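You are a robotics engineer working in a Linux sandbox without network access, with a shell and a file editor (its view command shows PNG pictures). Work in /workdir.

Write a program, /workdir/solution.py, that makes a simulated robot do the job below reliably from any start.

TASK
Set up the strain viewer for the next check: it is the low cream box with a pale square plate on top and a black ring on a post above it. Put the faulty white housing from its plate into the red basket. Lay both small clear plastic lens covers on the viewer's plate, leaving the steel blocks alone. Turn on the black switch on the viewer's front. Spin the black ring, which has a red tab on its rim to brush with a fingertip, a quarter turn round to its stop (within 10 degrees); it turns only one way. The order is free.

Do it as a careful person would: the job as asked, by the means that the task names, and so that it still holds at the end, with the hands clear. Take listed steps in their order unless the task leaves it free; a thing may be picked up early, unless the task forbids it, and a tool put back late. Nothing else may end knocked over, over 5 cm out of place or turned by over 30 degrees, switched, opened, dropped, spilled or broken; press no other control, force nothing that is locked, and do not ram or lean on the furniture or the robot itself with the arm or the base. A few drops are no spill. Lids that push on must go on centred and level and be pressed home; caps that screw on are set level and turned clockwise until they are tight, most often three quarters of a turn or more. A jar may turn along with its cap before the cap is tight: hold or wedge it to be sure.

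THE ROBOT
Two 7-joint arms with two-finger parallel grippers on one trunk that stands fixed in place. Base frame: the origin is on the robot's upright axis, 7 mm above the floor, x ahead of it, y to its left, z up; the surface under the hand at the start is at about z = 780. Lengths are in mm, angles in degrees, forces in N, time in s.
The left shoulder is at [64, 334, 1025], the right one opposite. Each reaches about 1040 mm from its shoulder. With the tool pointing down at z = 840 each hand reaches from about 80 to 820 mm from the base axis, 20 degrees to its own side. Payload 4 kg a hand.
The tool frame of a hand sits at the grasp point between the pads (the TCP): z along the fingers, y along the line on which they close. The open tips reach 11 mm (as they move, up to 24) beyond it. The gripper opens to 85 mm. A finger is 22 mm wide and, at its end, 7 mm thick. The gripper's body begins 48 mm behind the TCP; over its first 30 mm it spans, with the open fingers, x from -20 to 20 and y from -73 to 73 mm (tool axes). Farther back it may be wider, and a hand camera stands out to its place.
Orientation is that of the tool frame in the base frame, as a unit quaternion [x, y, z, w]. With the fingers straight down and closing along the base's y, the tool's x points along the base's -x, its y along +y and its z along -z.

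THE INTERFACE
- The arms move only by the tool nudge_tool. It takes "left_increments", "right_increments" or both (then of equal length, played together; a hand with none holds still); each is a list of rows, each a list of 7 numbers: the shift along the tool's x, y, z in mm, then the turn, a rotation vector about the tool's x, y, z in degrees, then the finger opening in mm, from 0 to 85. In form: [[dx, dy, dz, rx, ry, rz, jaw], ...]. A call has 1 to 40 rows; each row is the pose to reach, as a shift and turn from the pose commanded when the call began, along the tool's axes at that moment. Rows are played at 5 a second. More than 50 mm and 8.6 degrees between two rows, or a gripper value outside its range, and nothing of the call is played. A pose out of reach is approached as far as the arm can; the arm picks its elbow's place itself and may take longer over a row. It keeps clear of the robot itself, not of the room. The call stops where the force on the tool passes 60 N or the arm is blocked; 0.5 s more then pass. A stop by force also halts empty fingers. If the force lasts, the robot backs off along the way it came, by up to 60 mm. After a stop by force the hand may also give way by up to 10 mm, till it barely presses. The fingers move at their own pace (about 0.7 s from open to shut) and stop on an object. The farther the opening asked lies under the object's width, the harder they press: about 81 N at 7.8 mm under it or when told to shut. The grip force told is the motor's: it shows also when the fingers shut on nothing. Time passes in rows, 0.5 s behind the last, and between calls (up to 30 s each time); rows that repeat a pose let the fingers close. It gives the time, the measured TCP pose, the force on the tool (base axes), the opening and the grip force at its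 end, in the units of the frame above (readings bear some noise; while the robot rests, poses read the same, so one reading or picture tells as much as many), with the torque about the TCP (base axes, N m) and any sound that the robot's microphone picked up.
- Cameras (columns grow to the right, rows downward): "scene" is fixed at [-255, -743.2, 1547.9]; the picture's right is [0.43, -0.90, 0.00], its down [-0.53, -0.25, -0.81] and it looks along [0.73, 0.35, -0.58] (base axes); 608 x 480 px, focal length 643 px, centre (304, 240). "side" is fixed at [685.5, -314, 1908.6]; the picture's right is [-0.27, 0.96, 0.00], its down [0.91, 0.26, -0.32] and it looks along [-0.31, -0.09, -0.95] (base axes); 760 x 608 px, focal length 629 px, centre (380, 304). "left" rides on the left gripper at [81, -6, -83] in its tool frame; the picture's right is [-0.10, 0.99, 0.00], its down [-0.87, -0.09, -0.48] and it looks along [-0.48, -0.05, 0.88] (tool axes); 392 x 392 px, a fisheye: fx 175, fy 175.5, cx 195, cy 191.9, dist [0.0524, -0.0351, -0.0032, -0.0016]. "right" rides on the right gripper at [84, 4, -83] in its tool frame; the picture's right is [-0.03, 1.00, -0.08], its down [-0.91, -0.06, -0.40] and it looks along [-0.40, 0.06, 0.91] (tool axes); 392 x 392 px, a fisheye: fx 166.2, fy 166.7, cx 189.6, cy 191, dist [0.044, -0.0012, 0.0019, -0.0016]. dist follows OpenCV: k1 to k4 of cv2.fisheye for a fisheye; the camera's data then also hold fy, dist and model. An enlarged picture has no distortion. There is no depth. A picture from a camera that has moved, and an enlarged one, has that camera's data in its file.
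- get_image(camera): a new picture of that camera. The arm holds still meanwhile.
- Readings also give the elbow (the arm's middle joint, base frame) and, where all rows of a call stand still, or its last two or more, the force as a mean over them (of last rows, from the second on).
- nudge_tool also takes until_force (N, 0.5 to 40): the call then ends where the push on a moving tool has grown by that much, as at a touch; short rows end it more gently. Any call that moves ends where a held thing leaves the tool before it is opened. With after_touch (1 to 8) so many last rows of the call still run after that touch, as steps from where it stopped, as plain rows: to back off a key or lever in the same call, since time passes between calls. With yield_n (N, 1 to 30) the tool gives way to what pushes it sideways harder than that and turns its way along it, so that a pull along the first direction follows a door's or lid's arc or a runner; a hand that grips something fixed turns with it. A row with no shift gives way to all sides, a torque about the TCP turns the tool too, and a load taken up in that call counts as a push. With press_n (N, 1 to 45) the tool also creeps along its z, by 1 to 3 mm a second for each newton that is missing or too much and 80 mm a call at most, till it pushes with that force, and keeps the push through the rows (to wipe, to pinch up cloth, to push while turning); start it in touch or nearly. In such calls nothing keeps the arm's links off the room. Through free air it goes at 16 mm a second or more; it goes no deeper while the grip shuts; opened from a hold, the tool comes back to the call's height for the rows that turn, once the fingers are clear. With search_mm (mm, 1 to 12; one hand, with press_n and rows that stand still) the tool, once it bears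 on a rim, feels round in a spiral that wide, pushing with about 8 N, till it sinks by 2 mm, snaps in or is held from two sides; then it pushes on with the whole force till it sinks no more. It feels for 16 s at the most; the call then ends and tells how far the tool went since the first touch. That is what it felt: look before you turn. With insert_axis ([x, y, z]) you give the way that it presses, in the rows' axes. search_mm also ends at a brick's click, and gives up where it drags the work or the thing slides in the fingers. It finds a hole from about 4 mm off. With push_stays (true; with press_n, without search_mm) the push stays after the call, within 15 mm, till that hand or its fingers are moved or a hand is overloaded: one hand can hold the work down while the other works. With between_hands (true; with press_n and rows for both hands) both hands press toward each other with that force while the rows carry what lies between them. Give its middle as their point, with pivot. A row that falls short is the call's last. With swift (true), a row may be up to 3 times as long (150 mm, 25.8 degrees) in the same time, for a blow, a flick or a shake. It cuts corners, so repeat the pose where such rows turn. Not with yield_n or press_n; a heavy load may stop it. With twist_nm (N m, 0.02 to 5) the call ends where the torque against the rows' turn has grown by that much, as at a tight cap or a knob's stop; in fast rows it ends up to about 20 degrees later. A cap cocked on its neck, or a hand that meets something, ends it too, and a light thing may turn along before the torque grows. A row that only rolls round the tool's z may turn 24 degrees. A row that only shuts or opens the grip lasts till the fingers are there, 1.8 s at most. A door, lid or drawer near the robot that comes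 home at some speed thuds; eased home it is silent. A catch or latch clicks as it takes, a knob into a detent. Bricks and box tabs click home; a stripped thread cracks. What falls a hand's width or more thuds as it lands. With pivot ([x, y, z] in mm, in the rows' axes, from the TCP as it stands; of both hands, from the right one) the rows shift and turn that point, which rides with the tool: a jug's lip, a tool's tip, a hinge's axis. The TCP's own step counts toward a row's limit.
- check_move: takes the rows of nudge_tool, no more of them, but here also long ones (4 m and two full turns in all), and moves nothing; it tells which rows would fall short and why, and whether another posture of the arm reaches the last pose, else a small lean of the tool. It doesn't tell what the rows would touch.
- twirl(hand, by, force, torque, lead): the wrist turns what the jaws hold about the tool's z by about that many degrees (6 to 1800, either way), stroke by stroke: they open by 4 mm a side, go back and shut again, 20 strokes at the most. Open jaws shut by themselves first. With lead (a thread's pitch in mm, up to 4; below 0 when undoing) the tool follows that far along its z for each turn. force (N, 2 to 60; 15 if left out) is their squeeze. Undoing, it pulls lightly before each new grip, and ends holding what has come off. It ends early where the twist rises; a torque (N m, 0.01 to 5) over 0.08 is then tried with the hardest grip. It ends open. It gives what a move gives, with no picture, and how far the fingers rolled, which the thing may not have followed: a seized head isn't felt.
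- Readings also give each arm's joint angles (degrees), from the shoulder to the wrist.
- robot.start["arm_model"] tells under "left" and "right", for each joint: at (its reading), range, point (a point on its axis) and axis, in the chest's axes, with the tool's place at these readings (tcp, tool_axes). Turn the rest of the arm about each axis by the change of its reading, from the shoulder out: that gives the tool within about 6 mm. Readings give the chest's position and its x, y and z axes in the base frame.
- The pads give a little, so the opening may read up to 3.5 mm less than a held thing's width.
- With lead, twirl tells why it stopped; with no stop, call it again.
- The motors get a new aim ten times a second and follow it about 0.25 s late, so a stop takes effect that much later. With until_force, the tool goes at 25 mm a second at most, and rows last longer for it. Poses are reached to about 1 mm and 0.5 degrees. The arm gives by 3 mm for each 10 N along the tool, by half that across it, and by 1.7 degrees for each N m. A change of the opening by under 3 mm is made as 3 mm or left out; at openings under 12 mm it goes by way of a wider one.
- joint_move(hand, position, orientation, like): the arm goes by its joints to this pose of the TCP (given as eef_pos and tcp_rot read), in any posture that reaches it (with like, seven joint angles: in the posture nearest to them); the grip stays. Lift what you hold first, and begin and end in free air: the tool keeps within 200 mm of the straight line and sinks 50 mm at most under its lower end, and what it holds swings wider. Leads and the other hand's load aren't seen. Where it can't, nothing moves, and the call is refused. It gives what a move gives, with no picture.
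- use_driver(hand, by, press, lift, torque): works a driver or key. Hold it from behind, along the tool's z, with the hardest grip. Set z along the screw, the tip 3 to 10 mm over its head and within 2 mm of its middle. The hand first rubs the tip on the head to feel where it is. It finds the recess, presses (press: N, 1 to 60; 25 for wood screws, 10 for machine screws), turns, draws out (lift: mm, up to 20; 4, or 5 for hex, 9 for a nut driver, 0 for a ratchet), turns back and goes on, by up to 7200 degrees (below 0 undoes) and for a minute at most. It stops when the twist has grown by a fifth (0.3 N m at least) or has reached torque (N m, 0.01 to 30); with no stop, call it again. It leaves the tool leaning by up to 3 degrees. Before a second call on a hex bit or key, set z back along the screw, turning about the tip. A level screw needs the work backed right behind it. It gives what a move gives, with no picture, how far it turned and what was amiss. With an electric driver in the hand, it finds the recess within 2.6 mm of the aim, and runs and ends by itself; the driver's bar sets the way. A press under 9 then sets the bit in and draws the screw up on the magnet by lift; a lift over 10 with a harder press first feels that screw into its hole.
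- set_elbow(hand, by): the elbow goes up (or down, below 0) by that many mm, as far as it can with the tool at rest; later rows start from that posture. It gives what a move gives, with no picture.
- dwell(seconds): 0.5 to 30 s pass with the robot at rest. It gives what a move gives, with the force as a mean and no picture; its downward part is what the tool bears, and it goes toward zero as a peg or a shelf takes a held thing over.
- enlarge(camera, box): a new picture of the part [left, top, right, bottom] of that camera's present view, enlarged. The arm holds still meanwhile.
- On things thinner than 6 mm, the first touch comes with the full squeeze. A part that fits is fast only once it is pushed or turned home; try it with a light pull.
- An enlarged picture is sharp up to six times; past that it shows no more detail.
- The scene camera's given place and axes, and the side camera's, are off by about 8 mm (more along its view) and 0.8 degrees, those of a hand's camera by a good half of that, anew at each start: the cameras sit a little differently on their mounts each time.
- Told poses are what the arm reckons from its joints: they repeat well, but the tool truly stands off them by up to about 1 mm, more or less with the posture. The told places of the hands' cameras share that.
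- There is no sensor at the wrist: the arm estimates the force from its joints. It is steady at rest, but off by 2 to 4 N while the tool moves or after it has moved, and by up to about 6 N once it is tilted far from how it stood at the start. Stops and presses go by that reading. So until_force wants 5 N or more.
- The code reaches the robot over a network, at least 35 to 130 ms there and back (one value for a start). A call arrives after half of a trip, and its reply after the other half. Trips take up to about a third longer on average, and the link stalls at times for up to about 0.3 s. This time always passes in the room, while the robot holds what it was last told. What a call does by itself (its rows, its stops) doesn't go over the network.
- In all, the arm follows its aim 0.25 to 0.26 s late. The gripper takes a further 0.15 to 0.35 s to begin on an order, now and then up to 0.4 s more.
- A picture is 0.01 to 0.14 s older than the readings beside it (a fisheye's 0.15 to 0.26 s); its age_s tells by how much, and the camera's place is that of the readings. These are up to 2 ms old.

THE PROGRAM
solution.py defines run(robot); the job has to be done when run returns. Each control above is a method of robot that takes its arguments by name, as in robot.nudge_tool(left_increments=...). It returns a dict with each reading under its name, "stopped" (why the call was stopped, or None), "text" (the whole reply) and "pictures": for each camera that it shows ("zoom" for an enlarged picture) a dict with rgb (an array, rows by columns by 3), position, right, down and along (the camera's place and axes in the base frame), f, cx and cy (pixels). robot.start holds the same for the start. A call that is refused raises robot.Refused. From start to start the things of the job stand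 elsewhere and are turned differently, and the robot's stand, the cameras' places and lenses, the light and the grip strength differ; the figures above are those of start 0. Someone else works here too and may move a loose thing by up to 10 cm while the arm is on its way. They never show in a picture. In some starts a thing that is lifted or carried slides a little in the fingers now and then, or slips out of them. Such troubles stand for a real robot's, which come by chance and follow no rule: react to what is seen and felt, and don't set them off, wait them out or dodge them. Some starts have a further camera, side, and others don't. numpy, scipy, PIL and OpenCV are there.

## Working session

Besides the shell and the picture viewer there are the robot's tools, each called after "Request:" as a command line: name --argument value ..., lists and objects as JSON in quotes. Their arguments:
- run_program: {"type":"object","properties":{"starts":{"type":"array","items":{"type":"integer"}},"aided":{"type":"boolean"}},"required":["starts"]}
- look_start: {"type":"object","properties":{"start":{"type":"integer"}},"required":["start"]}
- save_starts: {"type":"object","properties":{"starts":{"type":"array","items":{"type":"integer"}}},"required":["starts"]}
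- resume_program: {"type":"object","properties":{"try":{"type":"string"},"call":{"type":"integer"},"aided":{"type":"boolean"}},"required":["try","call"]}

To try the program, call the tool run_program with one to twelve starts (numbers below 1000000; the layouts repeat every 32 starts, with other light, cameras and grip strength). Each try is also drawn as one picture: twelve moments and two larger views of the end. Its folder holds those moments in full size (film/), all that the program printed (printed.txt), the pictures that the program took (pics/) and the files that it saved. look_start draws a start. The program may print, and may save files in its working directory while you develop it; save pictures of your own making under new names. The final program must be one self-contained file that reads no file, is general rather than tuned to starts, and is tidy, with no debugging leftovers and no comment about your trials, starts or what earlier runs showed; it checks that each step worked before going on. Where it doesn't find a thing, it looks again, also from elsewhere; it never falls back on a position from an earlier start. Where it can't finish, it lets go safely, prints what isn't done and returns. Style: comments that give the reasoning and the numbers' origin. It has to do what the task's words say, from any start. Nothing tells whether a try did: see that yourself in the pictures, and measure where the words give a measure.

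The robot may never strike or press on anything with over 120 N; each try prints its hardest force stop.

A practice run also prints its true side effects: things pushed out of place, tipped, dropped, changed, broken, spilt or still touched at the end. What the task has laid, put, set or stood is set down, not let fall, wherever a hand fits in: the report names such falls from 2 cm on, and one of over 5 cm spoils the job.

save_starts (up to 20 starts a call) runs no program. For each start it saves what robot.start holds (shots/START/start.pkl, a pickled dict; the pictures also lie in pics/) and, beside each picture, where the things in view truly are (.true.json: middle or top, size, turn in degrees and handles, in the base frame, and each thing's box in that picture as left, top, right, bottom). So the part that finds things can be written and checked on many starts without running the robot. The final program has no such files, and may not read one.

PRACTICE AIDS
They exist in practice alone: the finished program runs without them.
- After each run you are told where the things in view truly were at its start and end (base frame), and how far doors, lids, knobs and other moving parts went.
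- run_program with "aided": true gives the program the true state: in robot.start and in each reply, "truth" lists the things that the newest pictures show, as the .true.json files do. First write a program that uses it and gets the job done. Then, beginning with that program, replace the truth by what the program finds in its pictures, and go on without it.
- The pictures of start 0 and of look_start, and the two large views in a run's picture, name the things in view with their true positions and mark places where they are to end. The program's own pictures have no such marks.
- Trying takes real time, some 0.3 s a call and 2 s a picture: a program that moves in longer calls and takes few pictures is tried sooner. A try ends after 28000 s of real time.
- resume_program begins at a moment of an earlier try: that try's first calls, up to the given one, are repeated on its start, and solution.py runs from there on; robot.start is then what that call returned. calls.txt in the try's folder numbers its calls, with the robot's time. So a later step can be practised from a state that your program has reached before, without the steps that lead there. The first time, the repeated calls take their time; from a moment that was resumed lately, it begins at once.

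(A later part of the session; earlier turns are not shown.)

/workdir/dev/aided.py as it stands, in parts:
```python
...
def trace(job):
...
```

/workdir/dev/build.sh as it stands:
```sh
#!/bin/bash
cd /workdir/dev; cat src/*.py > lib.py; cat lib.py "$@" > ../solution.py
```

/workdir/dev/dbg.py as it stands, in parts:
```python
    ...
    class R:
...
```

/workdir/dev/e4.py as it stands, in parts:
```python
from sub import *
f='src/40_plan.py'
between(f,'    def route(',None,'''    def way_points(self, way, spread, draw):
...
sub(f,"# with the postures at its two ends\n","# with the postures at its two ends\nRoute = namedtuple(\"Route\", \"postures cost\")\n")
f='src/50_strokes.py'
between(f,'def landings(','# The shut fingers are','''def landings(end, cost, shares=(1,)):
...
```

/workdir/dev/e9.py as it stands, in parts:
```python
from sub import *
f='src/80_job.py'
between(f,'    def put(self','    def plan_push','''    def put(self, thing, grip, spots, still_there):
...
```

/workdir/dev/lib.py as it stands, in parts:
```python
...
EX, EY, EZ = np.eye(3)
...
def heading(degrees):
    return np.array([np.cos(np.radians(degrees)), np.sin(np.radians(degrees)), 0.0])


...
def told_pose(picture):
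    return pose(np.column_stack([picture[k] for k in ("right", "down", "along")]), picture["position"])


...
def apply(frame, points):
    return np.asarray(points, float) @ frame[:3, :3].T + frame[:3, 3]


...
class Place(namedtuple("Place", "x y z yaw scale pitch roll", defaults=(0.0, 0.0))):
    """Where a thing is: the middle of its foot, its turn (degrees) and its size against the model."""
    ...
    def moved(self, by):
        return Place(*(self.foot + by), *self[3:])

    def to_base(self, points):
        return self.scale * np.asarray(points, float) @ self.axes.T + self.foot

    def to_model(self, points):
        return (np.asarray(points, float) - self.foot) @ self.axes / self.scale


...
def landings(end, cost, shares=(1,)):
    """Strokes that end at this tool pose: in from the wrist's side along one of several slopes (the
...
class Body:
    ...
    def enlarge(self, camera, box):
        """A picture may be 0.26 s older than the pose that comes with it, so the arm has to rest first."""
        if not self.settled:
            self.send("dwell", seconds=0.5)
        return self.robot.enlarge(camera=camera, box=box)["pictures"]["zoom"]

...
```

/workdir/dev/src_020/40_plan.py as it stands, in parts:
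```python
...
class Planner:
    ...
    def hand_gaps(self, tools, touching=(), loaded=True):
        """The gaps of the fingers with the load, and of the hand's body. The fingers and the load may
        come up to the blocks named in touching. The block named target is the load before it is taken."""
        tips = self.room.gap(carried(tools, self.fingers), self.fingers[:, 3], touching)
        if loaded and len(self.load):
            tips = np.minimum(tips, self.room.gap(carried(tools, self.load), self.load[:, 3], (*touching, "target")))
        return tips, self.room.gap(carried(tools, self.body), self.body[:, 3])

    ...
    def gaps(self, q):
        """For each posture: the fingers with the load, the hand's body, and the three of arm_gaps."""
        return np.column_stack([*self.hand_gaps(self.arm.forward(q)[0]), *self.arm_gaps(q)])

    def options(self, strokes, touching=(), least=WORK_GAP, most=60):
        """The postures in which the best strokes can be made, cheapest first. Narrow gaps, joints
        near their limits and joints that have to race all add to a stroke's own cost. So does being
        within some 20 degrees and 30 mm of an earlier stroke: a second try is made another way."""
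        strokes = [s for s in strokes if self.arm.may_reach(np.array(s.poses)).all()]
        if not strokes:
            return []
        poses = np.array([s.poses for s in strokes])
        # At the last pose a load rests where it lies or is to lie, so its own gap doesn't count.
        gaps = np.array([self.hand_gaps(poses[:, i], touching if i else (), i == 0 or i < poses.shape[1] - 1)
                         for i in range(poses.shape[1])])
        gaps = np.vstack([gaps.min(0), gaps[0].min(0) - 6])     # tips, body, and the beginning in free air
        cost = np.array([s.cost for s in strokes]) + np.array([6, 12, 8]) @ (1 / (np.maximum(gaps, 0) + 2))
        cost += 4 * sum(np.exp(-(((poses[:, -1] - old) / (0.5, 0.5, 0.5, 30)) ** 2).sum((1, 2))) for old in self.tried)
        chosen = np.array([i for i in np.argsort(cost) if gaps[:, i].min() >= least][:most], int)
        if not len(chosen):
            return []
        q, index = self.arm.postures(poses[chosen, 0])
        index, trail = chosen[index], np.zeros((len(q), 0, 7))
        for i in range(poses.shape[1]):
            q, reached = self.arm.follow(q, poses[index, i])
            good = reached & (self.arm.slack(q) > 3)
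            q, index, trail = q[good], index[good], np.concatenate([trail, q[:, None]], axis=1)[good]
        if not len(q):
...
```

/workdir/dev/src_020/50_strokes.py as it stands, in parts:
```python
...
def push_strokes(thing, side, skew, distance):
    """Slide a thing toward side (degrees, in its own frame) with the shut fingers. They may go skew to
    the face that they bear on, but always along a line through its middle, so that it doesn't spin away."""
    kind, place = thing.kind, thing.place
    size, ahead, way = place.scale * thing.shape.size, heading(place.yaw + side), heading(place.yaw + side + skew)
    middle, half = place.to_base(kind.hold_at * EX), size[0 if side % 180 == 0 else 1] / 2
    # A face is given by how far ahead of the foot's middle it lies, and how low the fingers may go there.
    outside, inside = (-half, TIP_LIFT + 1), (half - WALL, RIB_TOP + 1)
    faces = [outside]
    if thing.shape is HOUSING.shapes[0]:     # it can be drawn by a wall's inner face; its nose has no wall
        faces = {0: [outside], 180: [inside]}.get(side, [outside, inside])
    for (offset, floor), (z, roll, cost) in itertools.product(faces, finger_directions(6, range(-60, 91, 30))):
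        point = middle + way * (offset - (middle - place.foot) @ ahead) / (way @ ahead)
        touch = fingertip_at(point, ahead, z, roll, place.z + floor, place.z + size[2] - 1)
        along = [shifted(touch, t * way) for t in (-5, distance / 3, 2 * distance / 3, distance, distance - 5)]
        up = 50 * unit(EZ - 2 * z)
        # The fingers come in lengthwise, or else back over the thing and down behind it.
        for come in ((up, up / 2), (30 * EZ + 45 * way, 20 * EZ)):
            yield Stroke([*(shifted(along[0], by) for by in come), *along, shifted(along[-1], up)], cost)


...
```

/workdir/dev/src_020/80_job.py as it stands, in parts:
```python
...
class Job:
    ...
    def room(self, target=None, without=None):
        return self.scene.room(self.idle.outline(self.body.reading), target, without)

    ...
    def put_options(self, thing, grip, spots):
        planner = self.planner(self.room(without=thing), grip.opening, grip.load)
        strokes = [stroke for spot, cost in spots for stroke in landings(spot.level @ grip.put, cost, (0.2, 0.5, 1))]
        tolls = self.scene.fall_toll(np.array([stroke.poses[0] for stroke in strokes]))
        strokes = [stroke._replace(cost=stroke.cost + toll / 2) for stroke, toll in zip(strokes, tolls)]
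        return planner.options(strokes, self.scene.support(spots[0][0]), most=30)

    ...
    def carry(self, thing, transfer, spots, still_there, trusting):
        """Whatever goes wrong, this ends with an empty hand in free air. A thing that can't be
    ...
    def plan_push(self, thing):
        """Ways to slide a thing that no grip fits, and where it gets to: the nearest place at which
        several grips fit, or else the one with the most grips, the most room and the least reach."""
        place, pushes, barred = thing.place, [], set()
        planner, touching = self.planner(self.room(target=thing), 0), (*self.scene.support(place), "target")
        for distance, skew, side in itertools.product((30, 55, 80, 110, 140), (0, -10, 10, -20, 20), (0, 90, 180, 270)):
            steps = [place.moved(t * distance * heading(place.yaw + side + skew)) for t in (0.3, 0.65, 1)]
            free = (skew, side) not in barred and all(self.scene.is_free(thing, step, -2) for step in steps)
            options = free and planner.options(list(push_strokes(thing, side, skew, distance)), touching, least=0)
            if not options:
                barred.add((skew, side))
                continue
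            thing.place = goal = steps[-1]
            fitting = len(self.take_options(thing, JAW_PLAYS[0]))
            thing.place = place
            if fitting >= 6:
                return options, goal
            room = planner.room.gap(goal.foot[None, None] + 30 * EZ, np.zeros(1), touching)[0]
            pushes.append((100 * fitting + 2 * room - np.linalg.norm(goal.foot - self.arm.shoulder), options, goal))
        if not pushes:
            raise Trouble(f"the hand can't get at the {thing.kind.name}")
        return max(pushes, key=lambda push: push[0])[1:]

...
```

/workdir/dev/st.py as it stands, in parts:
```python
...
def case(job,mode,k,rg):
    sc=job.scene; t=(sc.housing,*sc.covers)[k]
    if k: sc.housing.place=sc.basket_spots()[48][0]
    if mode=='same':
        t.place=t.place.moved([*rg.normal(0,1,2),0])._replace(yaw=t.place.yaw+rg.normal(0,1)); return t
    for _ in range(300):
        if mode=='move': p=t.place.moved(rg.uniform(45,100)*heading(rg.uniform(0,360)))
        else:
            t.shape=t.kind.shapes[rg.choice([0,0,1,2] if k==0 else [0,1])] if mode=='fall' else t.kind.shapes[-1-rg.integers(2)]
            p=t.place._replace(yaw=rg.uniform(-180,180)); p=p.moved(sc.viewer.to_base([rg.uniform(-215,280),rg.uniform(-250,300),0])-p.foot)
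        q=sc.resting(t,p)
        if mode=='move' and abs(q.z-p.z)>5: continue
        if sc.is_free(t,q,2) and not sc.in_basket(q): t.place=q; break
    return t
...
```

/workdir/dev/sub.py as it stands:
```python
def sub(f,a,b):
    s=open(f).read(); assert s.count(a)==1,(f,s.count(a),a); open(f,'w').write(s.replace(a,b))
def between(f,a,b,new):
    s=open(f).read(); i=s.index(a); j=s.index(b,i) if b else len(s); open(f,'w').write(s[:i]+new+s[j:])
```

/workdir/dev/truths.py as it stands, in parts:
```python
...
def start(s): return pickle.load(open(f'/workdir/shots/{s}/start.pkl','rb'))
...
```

View /workdir/runs/020_start63/film.png

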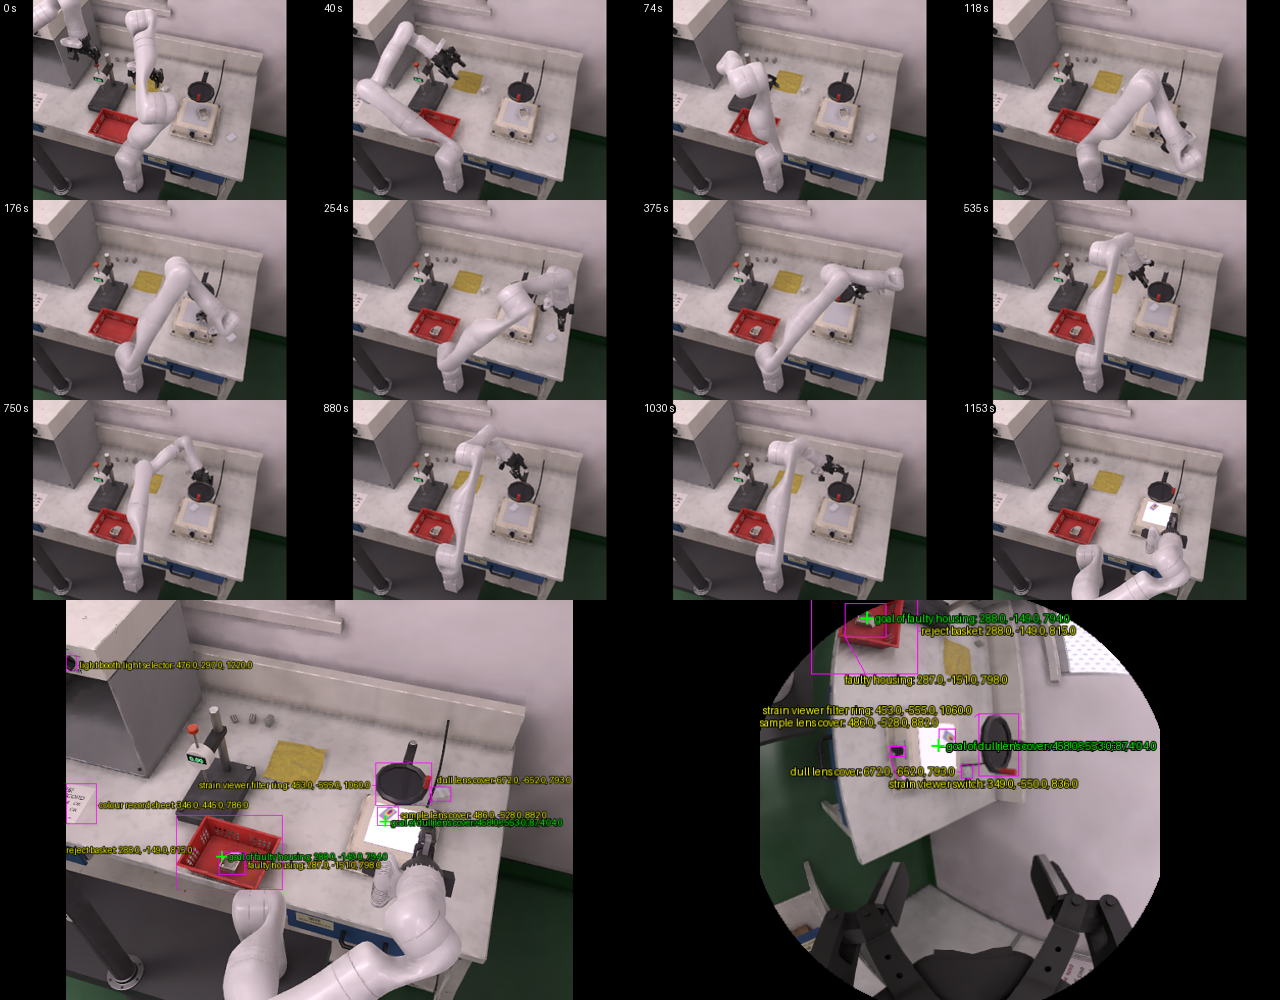

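```bash
cd /workdir/runs; awk '($2>350 && $2<380) || ($2>480 && $2<513) || ($2>540&&$2<549)' 020_start63/calls.txt | tr '\n' ';'; cd ../dev; cat > probe3.py <<'EOF'

def run(robot):
    np.set_printoptions(precision=2,suppress=True)
    r=robot.get_image(camera='scene'); p=r['pictures']['scene']; tcp=np.array(robot.start['right_eef_pos']); R=Rotation.from_quat(robot.start['right_tcp_rot']).as_matrix()
    v=Place(458,-553,785,-1,.968); print(v.to_model(tcp),'y',R[:,1],'z',R[:,2],robot.start['stopped'])
    l=apply(np.linalg.inv(told_pose(p)),tcp); u=p['cx']+p['f']*l[0]/l[2]; v=p['cy']+p['f']*l[1]/l[2]
    r=robot.enlarge(camera='scene',box=[int(u-50),int(v-40),int(u+50),int(v+40)])
    r=robot.enlarge(camera='right',box=[90,120,290,320])
EOF
./build.sh probe3.py
```

```text
230 353.1 s nudge_tool;231 355.9 s nudge_tool;232 367.8 s nudge_tool;233 369.8 s joint_move;234 371.6 s joint_move;235 374.9 s joint_move;236 376.5 s joint_move;237 378.7 s nudge_tool;275 480.9 s nudge_tool;276 483.1 s nudge_tool;277 500.8 s nudge_tool;278 502.7 s joint_move;279 507.4 s joint_move;280 509.7 s joint_move;281 512.1 s nudge_tool;291 541.5 s joint_move;292 542.7 s dwell;293 542.8 s enlarge;294 546.2 s nudge_tool;295 547.4 s nudge_tool;
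```

Request:
resume_program --try "020_start63" --call 236

```text
start 63: the program ran to its end; ended at 373 s after 3 calls; force stops 0; side effects: none; picture: runs/021_start63/film.png
truly, at the start (base frame, mm): faulty housing middle [456.0, -585.0, 884.0], turned -152.0 degrees; reject basket middle [288.0, -149.0, 815.0], turned -93.0 degrees; sample lens cover middle [413.0, -750.0, 793.0], turned 142.0 degrees; strain viewer stage top [458.0, -553.0, 874.0], turned -91.0 degrees; dull lens cover middle [644.0, -324.0, 793.0], turned -31.0 degrees; strain viewer switch middle [349.0, -550.0, 836.0], turned to 0.0 degrees (shut 0.0, open 90.0); strain viewer filter ring middle [451.0, -553.0, 1060.0], turned to 0.0 degrees (shut 0.0, open 90.0); thickness gauge plunger middle [454.0, -21.0, 1030.0], slid to -0.0 (shut 0.0, open 43.0); light booth light selector middle [476.0, 297.0, 1220.0], turned to -0.0 degrees (shut 0.0, open 120.0)
truly, at the end (base frame, mm): faulty housing middle [284.0, -150.0, 798.0], turned -3.0 degrees; reject basket middle [288.0, -149.0, 815.0], turned -93.0 degrees; sample lens cover middle [773.0, -533.0, 793.0], turned 64.0 degrees; strain viewer stage top [458.0, -553.0, 874.0], turned -91.0 degrees; dull lens cover middle [644.0, -324.0, 793.0], turned -31.0 degrees; strain viewer switch middle [349.0, -550.0, 836.0], turned to 0.0 degrees (shut 0.0, open 90.0); strain viewer filter ring middle [451.0, -553.0, 1060.0], turned to 0.0 degrees (shut 0.0, open 90.0); light booth light selector middle [476.0, 297.0, 1220.0], turned to -0.0 degrees (shut 0.0, open 120.0); test bench third drawer middle [377.0, -541.0, 663.0], slid to 0.0 (shut 0.0, open 333.0); duster middle [677.0, -203.0, 786.0], its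 own corners [[759.0, -119.0, 786.0], [597.0, -121.0, 786.0], [598.0, -283.0, 786.0], [759.0, -281.0, 786.0]], 100% lying open; colour record sheet middle [346.0, 445.0, 786.0], its own corners [[272.0, 542.0, 786.0], [285.0, 339.0, 786.0], [420.0, 348.0, 786.0], [407.0, 550.0, 786.0]], 100% lying open
truly, parts that move: strain viewer switch turns from 0 (shut) to 90 (open) degrees: 0 at the start, 0 to 0 on the way, 0 at the end; strain viewer filter ring turns from 0 (shut) to 90 (open) degrees: 0 at the start, 0 to 0 on the way, 0 at the end; thickness gauge plunger slides from 0 (shut) to 43 (open) mm: -0 at the start, -0 to -0 on the way, -0 at the end; light booth light selector turns from 0 (shut) to 120 (open) degrees: -0 at the start, -0 to -0 on the way, -0 at the end; test bench third drawer slides from 0 (shut) to 333 (open) mm: 0 at the start, 0 to 0 on the way, 0 at the end
[189.54 -20.25 144.42] y [-0.75 -0.48 -0.46] z [ 0.2   0.5  -0.84] stopped (right hand): the held thing left the tool; the commanded pose is now the measured one
```

Request:
resume_program --try "020_start63" --call 280

```text
start 63: the program ran to its end; ended at 506 s after 3 calls; force stops 0; side effects: dull lens is still touched; sample lens was dropped, not set down; sample lens cover was let fall 9 cm into its place; picture: runs/022_start63/film.png
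truly, at the start (base frame, mm): faulty housing middle [456.0, -585.0, 884.0], turned -152.0 degrees; reject basket middle [288.0, -149.0, 815.0], turned -93.0 degrees; sample lens cover middle [413.0, -750.0, 793.0], turned 142.0 degrees; strain viewer stage top [458.0, -553.0, 874.0], turned -91.0 degrees; dull lens cover middle [644.0, -324.0, 793.0], turned -31.0 degrees; strain viewer switch middle [349.0, -550.0, 836.0], turned to 0.0 degrees (shut 0.0, open 90.0); strain viewer filter ring middle [451.0, -553.0, 1060.0], turned to 0.0 degrees (shut 0.0, open 90.0); thickness gauge plunger middle [454.0, -21.0, 1030.0], slid to -0.0 (shut 0.0, open 43.0); light booth light selector middle [476.0, 297.0, 1220.0], turned to -0.0 degrees (shut 0.0, open 120.0)
truly, at the end (base frame, mm): faulty housing middle [284.0, -150.0, 798.0], turned -3.0 degrees; reject basket middle [288.0, -149.0, 815.0], turned -93.0 degrees; sample lens cover middle [890.0, -591.0, 802.0], turned -115.0 degrees; strain viewer stage top [458.0, -553.0, 874.0], turned -91.0 degrees; dull lens cover middle [654.0, -548.0, 860.0], turned 129.0 degrees; strain viewer switch middle [349.0, -550.0, 836.0], turned to 0.0 degrees (shut 0.0, open 90.0); strain viewer filter ring middle [451.0, -553.0, 1060.0], turned to 0.0 degrees (shut 0.0, open 90.0); light booth light selector middle [476.0, 297.0, 1220.0], turned to -0.0 degrees (shut 0.0, open 120.0); test bench third drawer middle [377.0, -541.0, 663.0], slid to 0.0 (shut 0.0, open 333.0); duster middle [677.0, -203.0, 786.0], its own corners [[759.0, -119.0, 786.0], [597.0, -121.0, 786.0], [598.0, -283.0, 786.0], [759.0, -281.0, 786.0]], 100% lying open; colour record sheet middle [346.0, 445.0, 786.0], its own corners [[272.0, 542.0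, 786.0], [285.0, 339.0, 786.0], [420.0, 348.0, 786.0], [407.0, 550.0, 786.0]], 100% lying open
truly, parts that move: strain viewer switch turns from 0 (shut) to 90 (open) degrees: 0 at the start, 0 to 0 on the way, 0 at the end; strain viewer filter ring turns from 0 (shut) to 90 (open) degrees: 0 at the start, 0 to 0 on the way, 0 at the end; thickness gauge plunger slides from 0 (shut) to 43 (open) mm: -0 at the start, -0 to -0 on the way, -0 at the end; light booth light selector turns from 0 (shut) to 120 (open) degrees: -0 at the start, -0 to -0 on the way, -0 at the end; test bench third drawer slides from 0 (shut) to 333 (open) mm: 0 at the start, 0 to 0 on the way, 0 at the end
[198.73  15.56 104.96] y [-0.8  -0.6   0.06] z [-0.12  0.07 -0.99] None
```

Request:
resume_program --try "020_start63" --call 294

```text
start 63: the program ran to its end; ended at 542 s after 3 calls; force stops 0; side effects: dull lens was dropped, not set down; sample lens was dropped, not set down; sample lens cover was let fall 9 cm into its place; dull lens cover was let fall 5 cm into its place; picture: runs/023_start63/film.png
truly, at the start (base frame, mm): faulty housing middle [456.0, -585.0, 884.0], turned -152.0 degrees; reject basket middle [288.0, -149.0, 815.0], turned -93.0 degrees; sample lens cover middle [413.0, -750.0, 793.0], turned 142.0 degrees; strain viewer stage top [458.0, -553.0, 874.0], turned -91.0 degrees; dull lens cover middle [644.0, -324.0, 793.0], turned -31.0 degrees; strain viewer switch middle [349.0, -550.0, 836.0], turned to 0.0 degrees (shut 0.0, open 90.0); strain viewer filter ring middle [451.0, -553.0, 1060.0], turned to 0.0 degrees (shut 0.0, open 90.0); thickness gauge plunger middle [454.0, -21.0, 1030.0], slid to -0.0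 (shut 0.0, open 43.0); light booth light selector middle [476.0, 297.0, 1220.0], turned to -0.0 degrees (shut 0.0, open 120.0)
truly, at the end (base frame, mm): faulty housing middle [284.0, -150.0, 798.0], turned -3.0 degrees; reject basket middle [288.0, -149.0, 815.0], turned -93.0 degrees; sample lens cover middle [890.0, -591.0, 802.0], turned -115.0 degrees; strain viewer stage top [458.0, -553.0, 874.0], turned -91.0 degrees; dull lens cover middle [691.0, -598.0, 793.0], turned -148.0 degrees; strain viewer switch middle [349.0, -550.0, 836.0], turned to 0.0 degrees (shut 0.0, open 90.0); strain viewer filter ring middle [451.0, -553.0, 1060.0], turned to 0.0 degrees (shut 0.0, open 90.0); light booth light selector middle [476.0, 297.0, 1220.0], turned to -0.0 degrees (shut 0.0, open 120.0); test bench third drawer middle [377.0, -541.0, 663.0], slid to 0.0 (shut 0.0, open 333.0); duster middle [677.0, -203.0, 786.0], its own corners [[759.0, -119.0, 786.0], [597.0, -121.0, 786.0], [598.0, -283.0, 786.0], [759.0, -281.0, 786.0]], 100% lying open; colour record sheet middle [346.0, 445.0, 786.0], its own corners [[272.0, 542.0, 786.0], [285.0, 339.0, 786.0], [420.0, 348.0, 786.0], [407.0, 550.0, 786.0]], 100% lying open
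truly, parts that move: strain viewer switch turns from 0 (shut) to 90 (open) degrees: 0 at the start, 0 to 0 on the way, 0 at the end; strain viewer filter ring turns from 0 (shut) to 90 (open) degrees: 0 at the start, 0 to 0 on the way, 0 at the end; thickness gauge plunger slides from 0 (shut) to 43 (open) mm: -0 at the start, -0 to -0 on the way, -0 at the end; light booth light selector turns from 0 (shut) to 120 (open) degrees: -0 at the start, -0 to -0 on the way, -0 at the end; test bench third drawer slides from 0 (shut) to 333 (open) mm: 0 at the start, 0 to 0 on the way, 0 at the end
[179.31 -43.98  45.14] y [ 0.79 -0.52  0.33] z [-0.25 -0.76 -0.6 ] stopped in row 13 (right hand): the force on the tool changed by as much as was asked; the commanded pose now lies on the row's line, as far along as the tool got
```

```bash
cd /workdir/dev; export OMP_NUM_THREADS=1 OPENBLAS_NUM_THREADS=1; ./build.sh dbg.py; python3 cb.py 0 1 2 3 4 5 6 8 9 13 30 31 | head -16; cp cb.png m2.png; cat > e10.py <<'EOF'
from sub import *
f='src/40_plan.py'
sub(f,'''        chosen = np.array([i for i in np.argsort(cost) if gaps[:, i].min() >= least][:most], int)
''','''        clear = (i for i in np.argsort(cost) if gaps[:, i].min() >= least and self.gap_between(poses[i], touching) >= least)
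        chosen = np.fromiter(itertools.islice(clear, most), int)
''')
sub(f,'''    def options(self''','''    def gap_between(self, poses, touching):
        """The hand's least gap between the poses of a stroke, where the viewer's thin lead may lie."""
        tools = np.linspace(poses[:-1], poses[1:], 5)[1:-1].reshape(-1, 4, 4)
        return np.min(self.hand_gaps(tools, touching, loaded=False), initial=np.inf)

    def options(self''')
f='src/80_job.py'
sub(f,'''        planner = self.planner(self.room(without=thing), grip.opening, grip.load)
        strokes = [stroke for spot, cost in spots for stroke in landings(spot.level @ grip.put, cost, (0.2, 0.5, 1))]
''','''        """The less the wrist has to move from where the thing is taken, the shorter the carry."""
        planner, strokes = self.planner(self.room(without=thing), grip.opening, grip.load), []
        wrist = apply(thing.place.level @ grip.take, -self.arm.wrist * EZ)
        for spot, cost in spots:
            end = spot.level @ grip.put
            strokes += landings(end, cost + np.linalg.norm(apply(end, -self.arm.wrist * EZ) - wrist) / 250, (0.2, 0.5, 1))
''')
EOF
python3 e10.py; ./build.sh dbg.py;  python3 cb.py 0 1 2 3 4 5 6 8 9 13 30 31 | head -16
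```

```text
n k ok time maxz risk*t maxrisk cpu
[  9.33   0.     1.    11.09 135.92   0.72   0.15  19.03]
[  9.33   1.     1.     6.46 138.79   0.35   0.19  17.87]
[  9.33   2.     1.     8.59 138.9    0.27   0.1   18.15]
[[  3.     0.     1.    17.79 176.13   2.04   0.3   38.32]
 [  6.     2.     1.    16.43 159.17   0.94   0.16  21.69]
 [  4.     0.     1.    10.24 131.29   0.92   0.19  20.26]
 [ 31.     0.     1.    10.11 135.45   0.87   0.16  17.12]
 [  8.     0.     1.    13.09 121.8    0.82   0.14  17.  ]
 [  9.     0.     1.     9.15 130.69   0.75   0.2   15.37]
 [  5.     0.     1.    12.6  137.48   0.62   0.11  14.49]
 [ 30.     0.     1.     8.01 128.64   0.55   0.17  15.1 ]
 [  1.     0.     1.    12.6  149.6    0.53   0.13  24.18]
 [ 13.     1.     1.     6.79 153.07   0.5    0.19  21.13]]
Still running in the background as job /tmp/bash_jobs.1000/481565e4f01c (pid 7169).
```

```bash
tail -14 /tmp/bash_jobs.1000/481565e4f01c/stdout; cat /tmp/bash_jobs.1000/481565e4f01c/stderr
```

```text
n k ok time maxz risk*t maxrisk cpu
[  9.33   0.     1.    11.36 136.34   0.74   0.16  19.05]
[  9.33   1.     1.     6.56 137.79   0.34   0.19  18.1 ]
[  9.33   2.     1.     7.76 137.91   0.2    0.09  17.88]
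[[  3.     0.     1.    17.79 176.13   2.04   0.3   37.3 ]
 [ 31.     0.     1.    13.03 145.65   1.18   0.2   15.69]
 [  4.     0.     1.    10.24 131.29   0.92   0.19  21.4 ]
 [  9.     0.     1.     9.15 130.69   0.75   0.2   15.19]
 [  8.     0.     1.    10.63 123.59   0.67   0.17  13.8 ]
 [  5.     0.     1.    12.6  137.48   0.62   0.11  15.48]
 [ 30.     0.     1.     8.01 128.64   0.55   0.17  15.27]
 [  1.     0.     1.    12.6  149.6    0.53   0.13  23.82]
 [ 13.     1.     1.     7.16 150.75   0.52   0.2   21.91]
 [  6.     1.     1.     7.6  130.21   0.45   0.21  16.92]]
```

View /workdir/dev/cb.png

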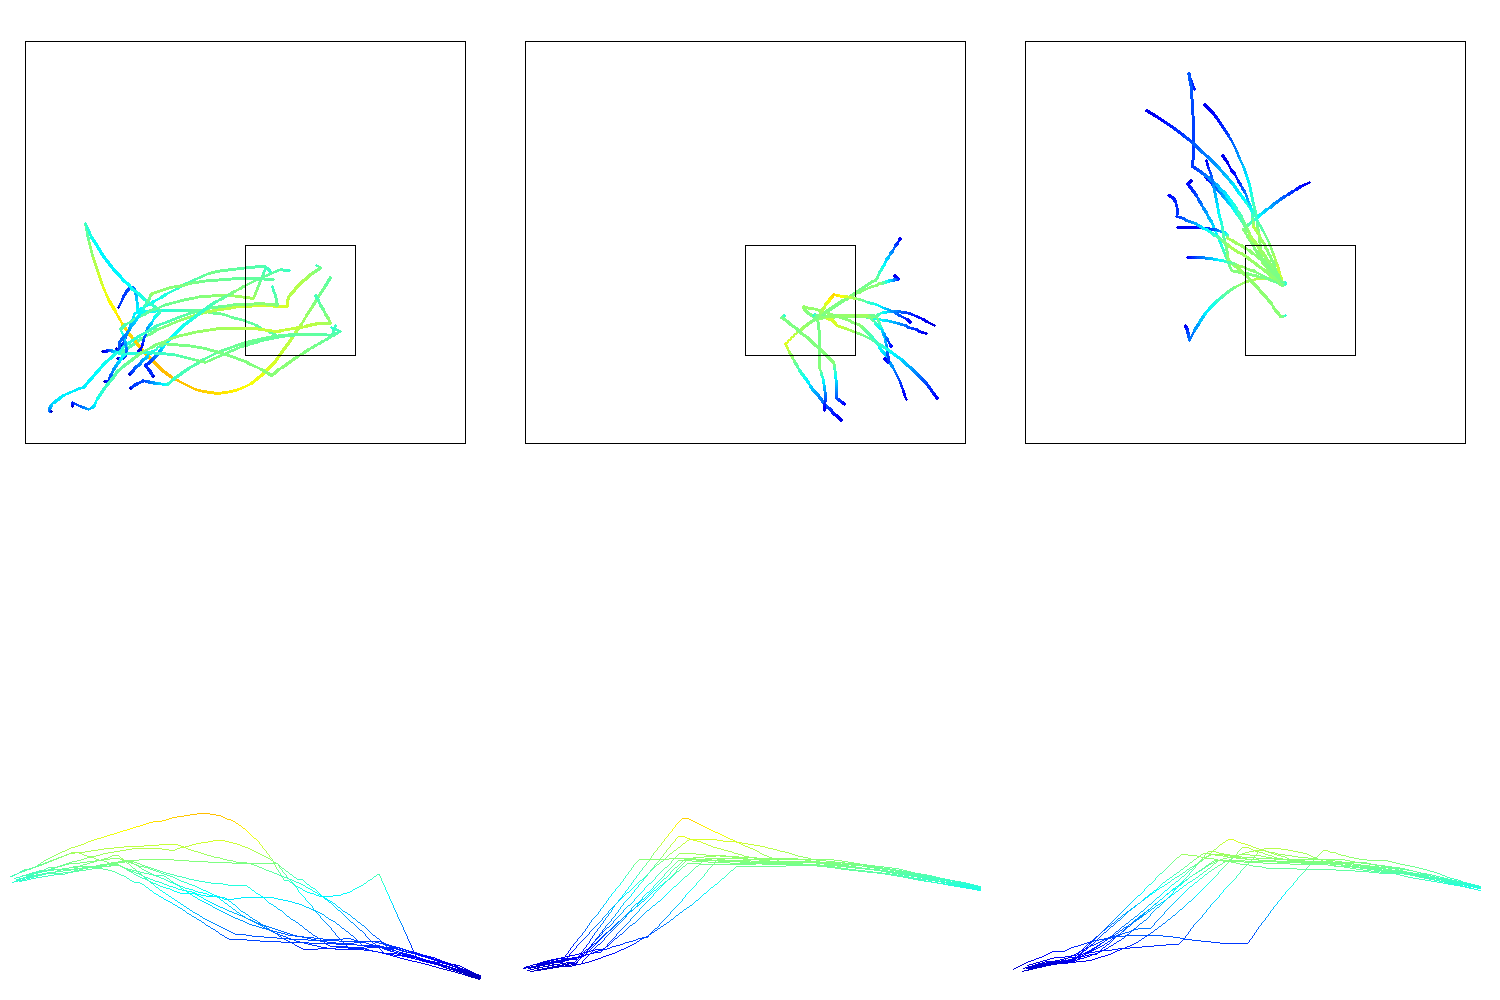

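```bash
cd /workdir/dev; export OMP_NUM_THREADS=1 OPENBLAS_NUM_THREADS=1; python3 - <<'EOF'
from sub import *
sub('st.py',"""        else:
            t.shape=t.kind.shapes[rg.choice""","""        elif mode=='near':
            t.shape=t.kind.shapes[rg.choice([0,0,1,2] if k==0 else [0,1])]; a=(rg.uniform(60,170),rg.uniform(150,320),rg.uniform(-20,100))[k]
            p=t.place._replace(yaw=rg.uniform(-180,180)); p=p.moved(sc.viewer.to_base(rg.uniform(120,250)*heading(a))-p.foot)
        else:
            t.shape=t.kind.shapes[rg.choice""")
EOF
(timeout 560 python3 st.py near 0 16 1 > a.txt & timeout 560 python3 st.py near 16 32 1 > b.txt; wait); cat a.txt b.txt | awk '{print $5}' | sort | uniq -c; grep -h -E "X|pp" a.txt b.txt
```

```text
     58 T
      2 X
      5 pT
      3 pX
      1 ppT
      2 pppppX
      2 prT
      1 rT
near 3 0 1 ppT (-44, 164, 0, 168, 0) reach 701 cpu 21
near 4 2 1 pX (207, -47, 0, 321, 0) reach 697 cpu 44
near 11 0 1 X (-11, 218, 0, 337, 1) reach 443 cpu 16
near 12 2 1 pX (205, -42, 0, 12, 1) reach 717 cpu 47
near 18 2 1 pX (148, -7, 14, 42, 0) reach 750 cpu 14
near 19 2 1 pppppX (193, -31, 0, 272, 0) reach 793 cpu 88
near 20 2 1 pppppX (226, -65, 0, 14, 0) reach 727 cpu 136
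near 23 2 1 X (142, -39, 14, 113, 0) reach 623 cpu 16
```

```bash
cd /workdir/dev; export OMP_NUM_THREADS=1 OPENBLAS_NUM_THREADS=1; cat > e11.py <<'EOF'
from sub import *
sub('src/80_job.py','''        for distance, skew, side in itertools.product((30, 55, 80, 110, 140), (0, -10, 10, -20, 20), (0, 90, 180, 270)):
''','''        skews = (0, -10, 10, -20, 20, -32, 32, -45, 45)     # the pads' friction carries up to about 45 degrees
        for distance, skew, side in itertools.product((30, 55, 80, 110, 140), skews, (0, 90, 180, 270)):
''')
sub('src/50_strokes.py','''    middle, half = place.to_base(kind.hold_at * EX), size[0 if side % 180 == 0 else 1] / 2
''','''    middle, (half, half_across) = place.to_base(kind.hold_at * EX), size[[0, 1] if side % 180 == 0 else [1, 0]] / 2
    if half * abs(np.tan(np.radians(skew))) > half_across:
        return
''')
EOF
python3 e11.py; ./build.sh dbg.py; (timeout 560 python3 one.py near:4:2:1 near:11:0:1 near:19:2:1 near:18:2:1 move:7:2:2 > a.txt & timeout 560 python3 one.py near:12:2:1 near:23:2:1 near:20:2:1 fall:27:2:1 > b.txt; wait); cat a.txt b.txt
```

```text
   push [207. -47.   0.] -> [236. -44.   0.] 14 cost 7.6 lean 76 tilt 46 y.w 0.65 z 30
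   push [236. -44.   0.] -> [260. -29.   0.] 114 cost 8.0 lean 82 tilt 28 y.w -0.73 z 30
near:4:2:1 ppT 82
near:11:0:1 X 17
   push [193. -31.   0.] -> [177. -59.   0.] 1340 cost 3.0 lean 107 tilt 38 y.w 0.74 z 29
near:19:2:1 pX 60
   push [148.  -7.  14.] -> [139. -37.  14.] 1321 cost 4.7 lean 89 tilt 38 y.w -0.46 z 30
   push [139. -37.  14.] -> [130. -67.  14.] 103 cost 8.9 lean 83 tilt 53 y.w -0.40 z 27
near:18:2:1 ppX 55
   push [ 205. -102.    0.] -> [210. -70.   0.] 32 cost 10.1 lean -160 tilt 53 y.w -0.92 z 28
move:7:2:2 pX 48
   push [205. -42.   0.] -> [232. -59.   0.] 909 cost 5.8 lean 78 tilt 28 y.w 0.95 z 30
near:12:2:1 pT 50
   push [142. -39.  14.] -> [130. -68.  14.] 660 cost 6.3 lean 71 tilt 46 y.w -0.56 z 29
near:23:2:1 pX 55
   push [226. -65.   0.] -> [197. -62.   0.] 494 cost 5.6 lean 104 tilt 38 y.w -0.95 z 31
   push [197. -62.   0.] -> [193. -91.   0.] 475 cost 4.7 lean 74 tilt 38 y.w 0.73 z 30
   push [193. -91.   0.] -> [192. -62.   0.] 715 cost 4.7 lean -136 tilt 28 y.w -0.94 z 31
   push [192. -62.   0.] -> [188. -91.   0.] 477 cost 4.9 lean 74 tilt 46 y.w 0.64 z 29
   push [188. -91.   0.] -> [192. -62.   0.] 661 cost 4.3 lean -136 tilt 28 y.w 0.88 z 31
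near:20:2:1 pppppX 201
   push [ 75. 169.   0.] -> [ 25. 153.   0.] 44 cost 8.6 lean -173 tilt 38 y.w 0.75 z 30
fall:27:2:1 pX 41
```

```bash
cd /workdir/dev; python3 - <<'EOF'
from sub import *
sub('src/80_job.py','100 * fitting + 2 * room','100 * fitting + 4 * room')
EOF
./build.sh dbg.py; cat > ck.sh <<'EOF'
#!/bin/bash
# anomalies in the traces of a run
for d in /workdir/runs/$1*; do echo "== $(basename $d)"; grep -E "refused|  !" $d/trace.txt | grep -v -E "nudge_tool None F|stopped in row (9|10|11) " | cut -c1-170 | head -${2:-8}; grep -E "find_viewer|plan_push|find_anywhere False|_turn" $d/trace.txt | cut -d' ' -f3- | sed 's/ true \[\]//; s/ cpu.*//; s/find_viewer True//' | tr '\n' ';' | cut -c1-420; echo; done
EOF
chmod +x ck.sh
```

```text
(no output)
```

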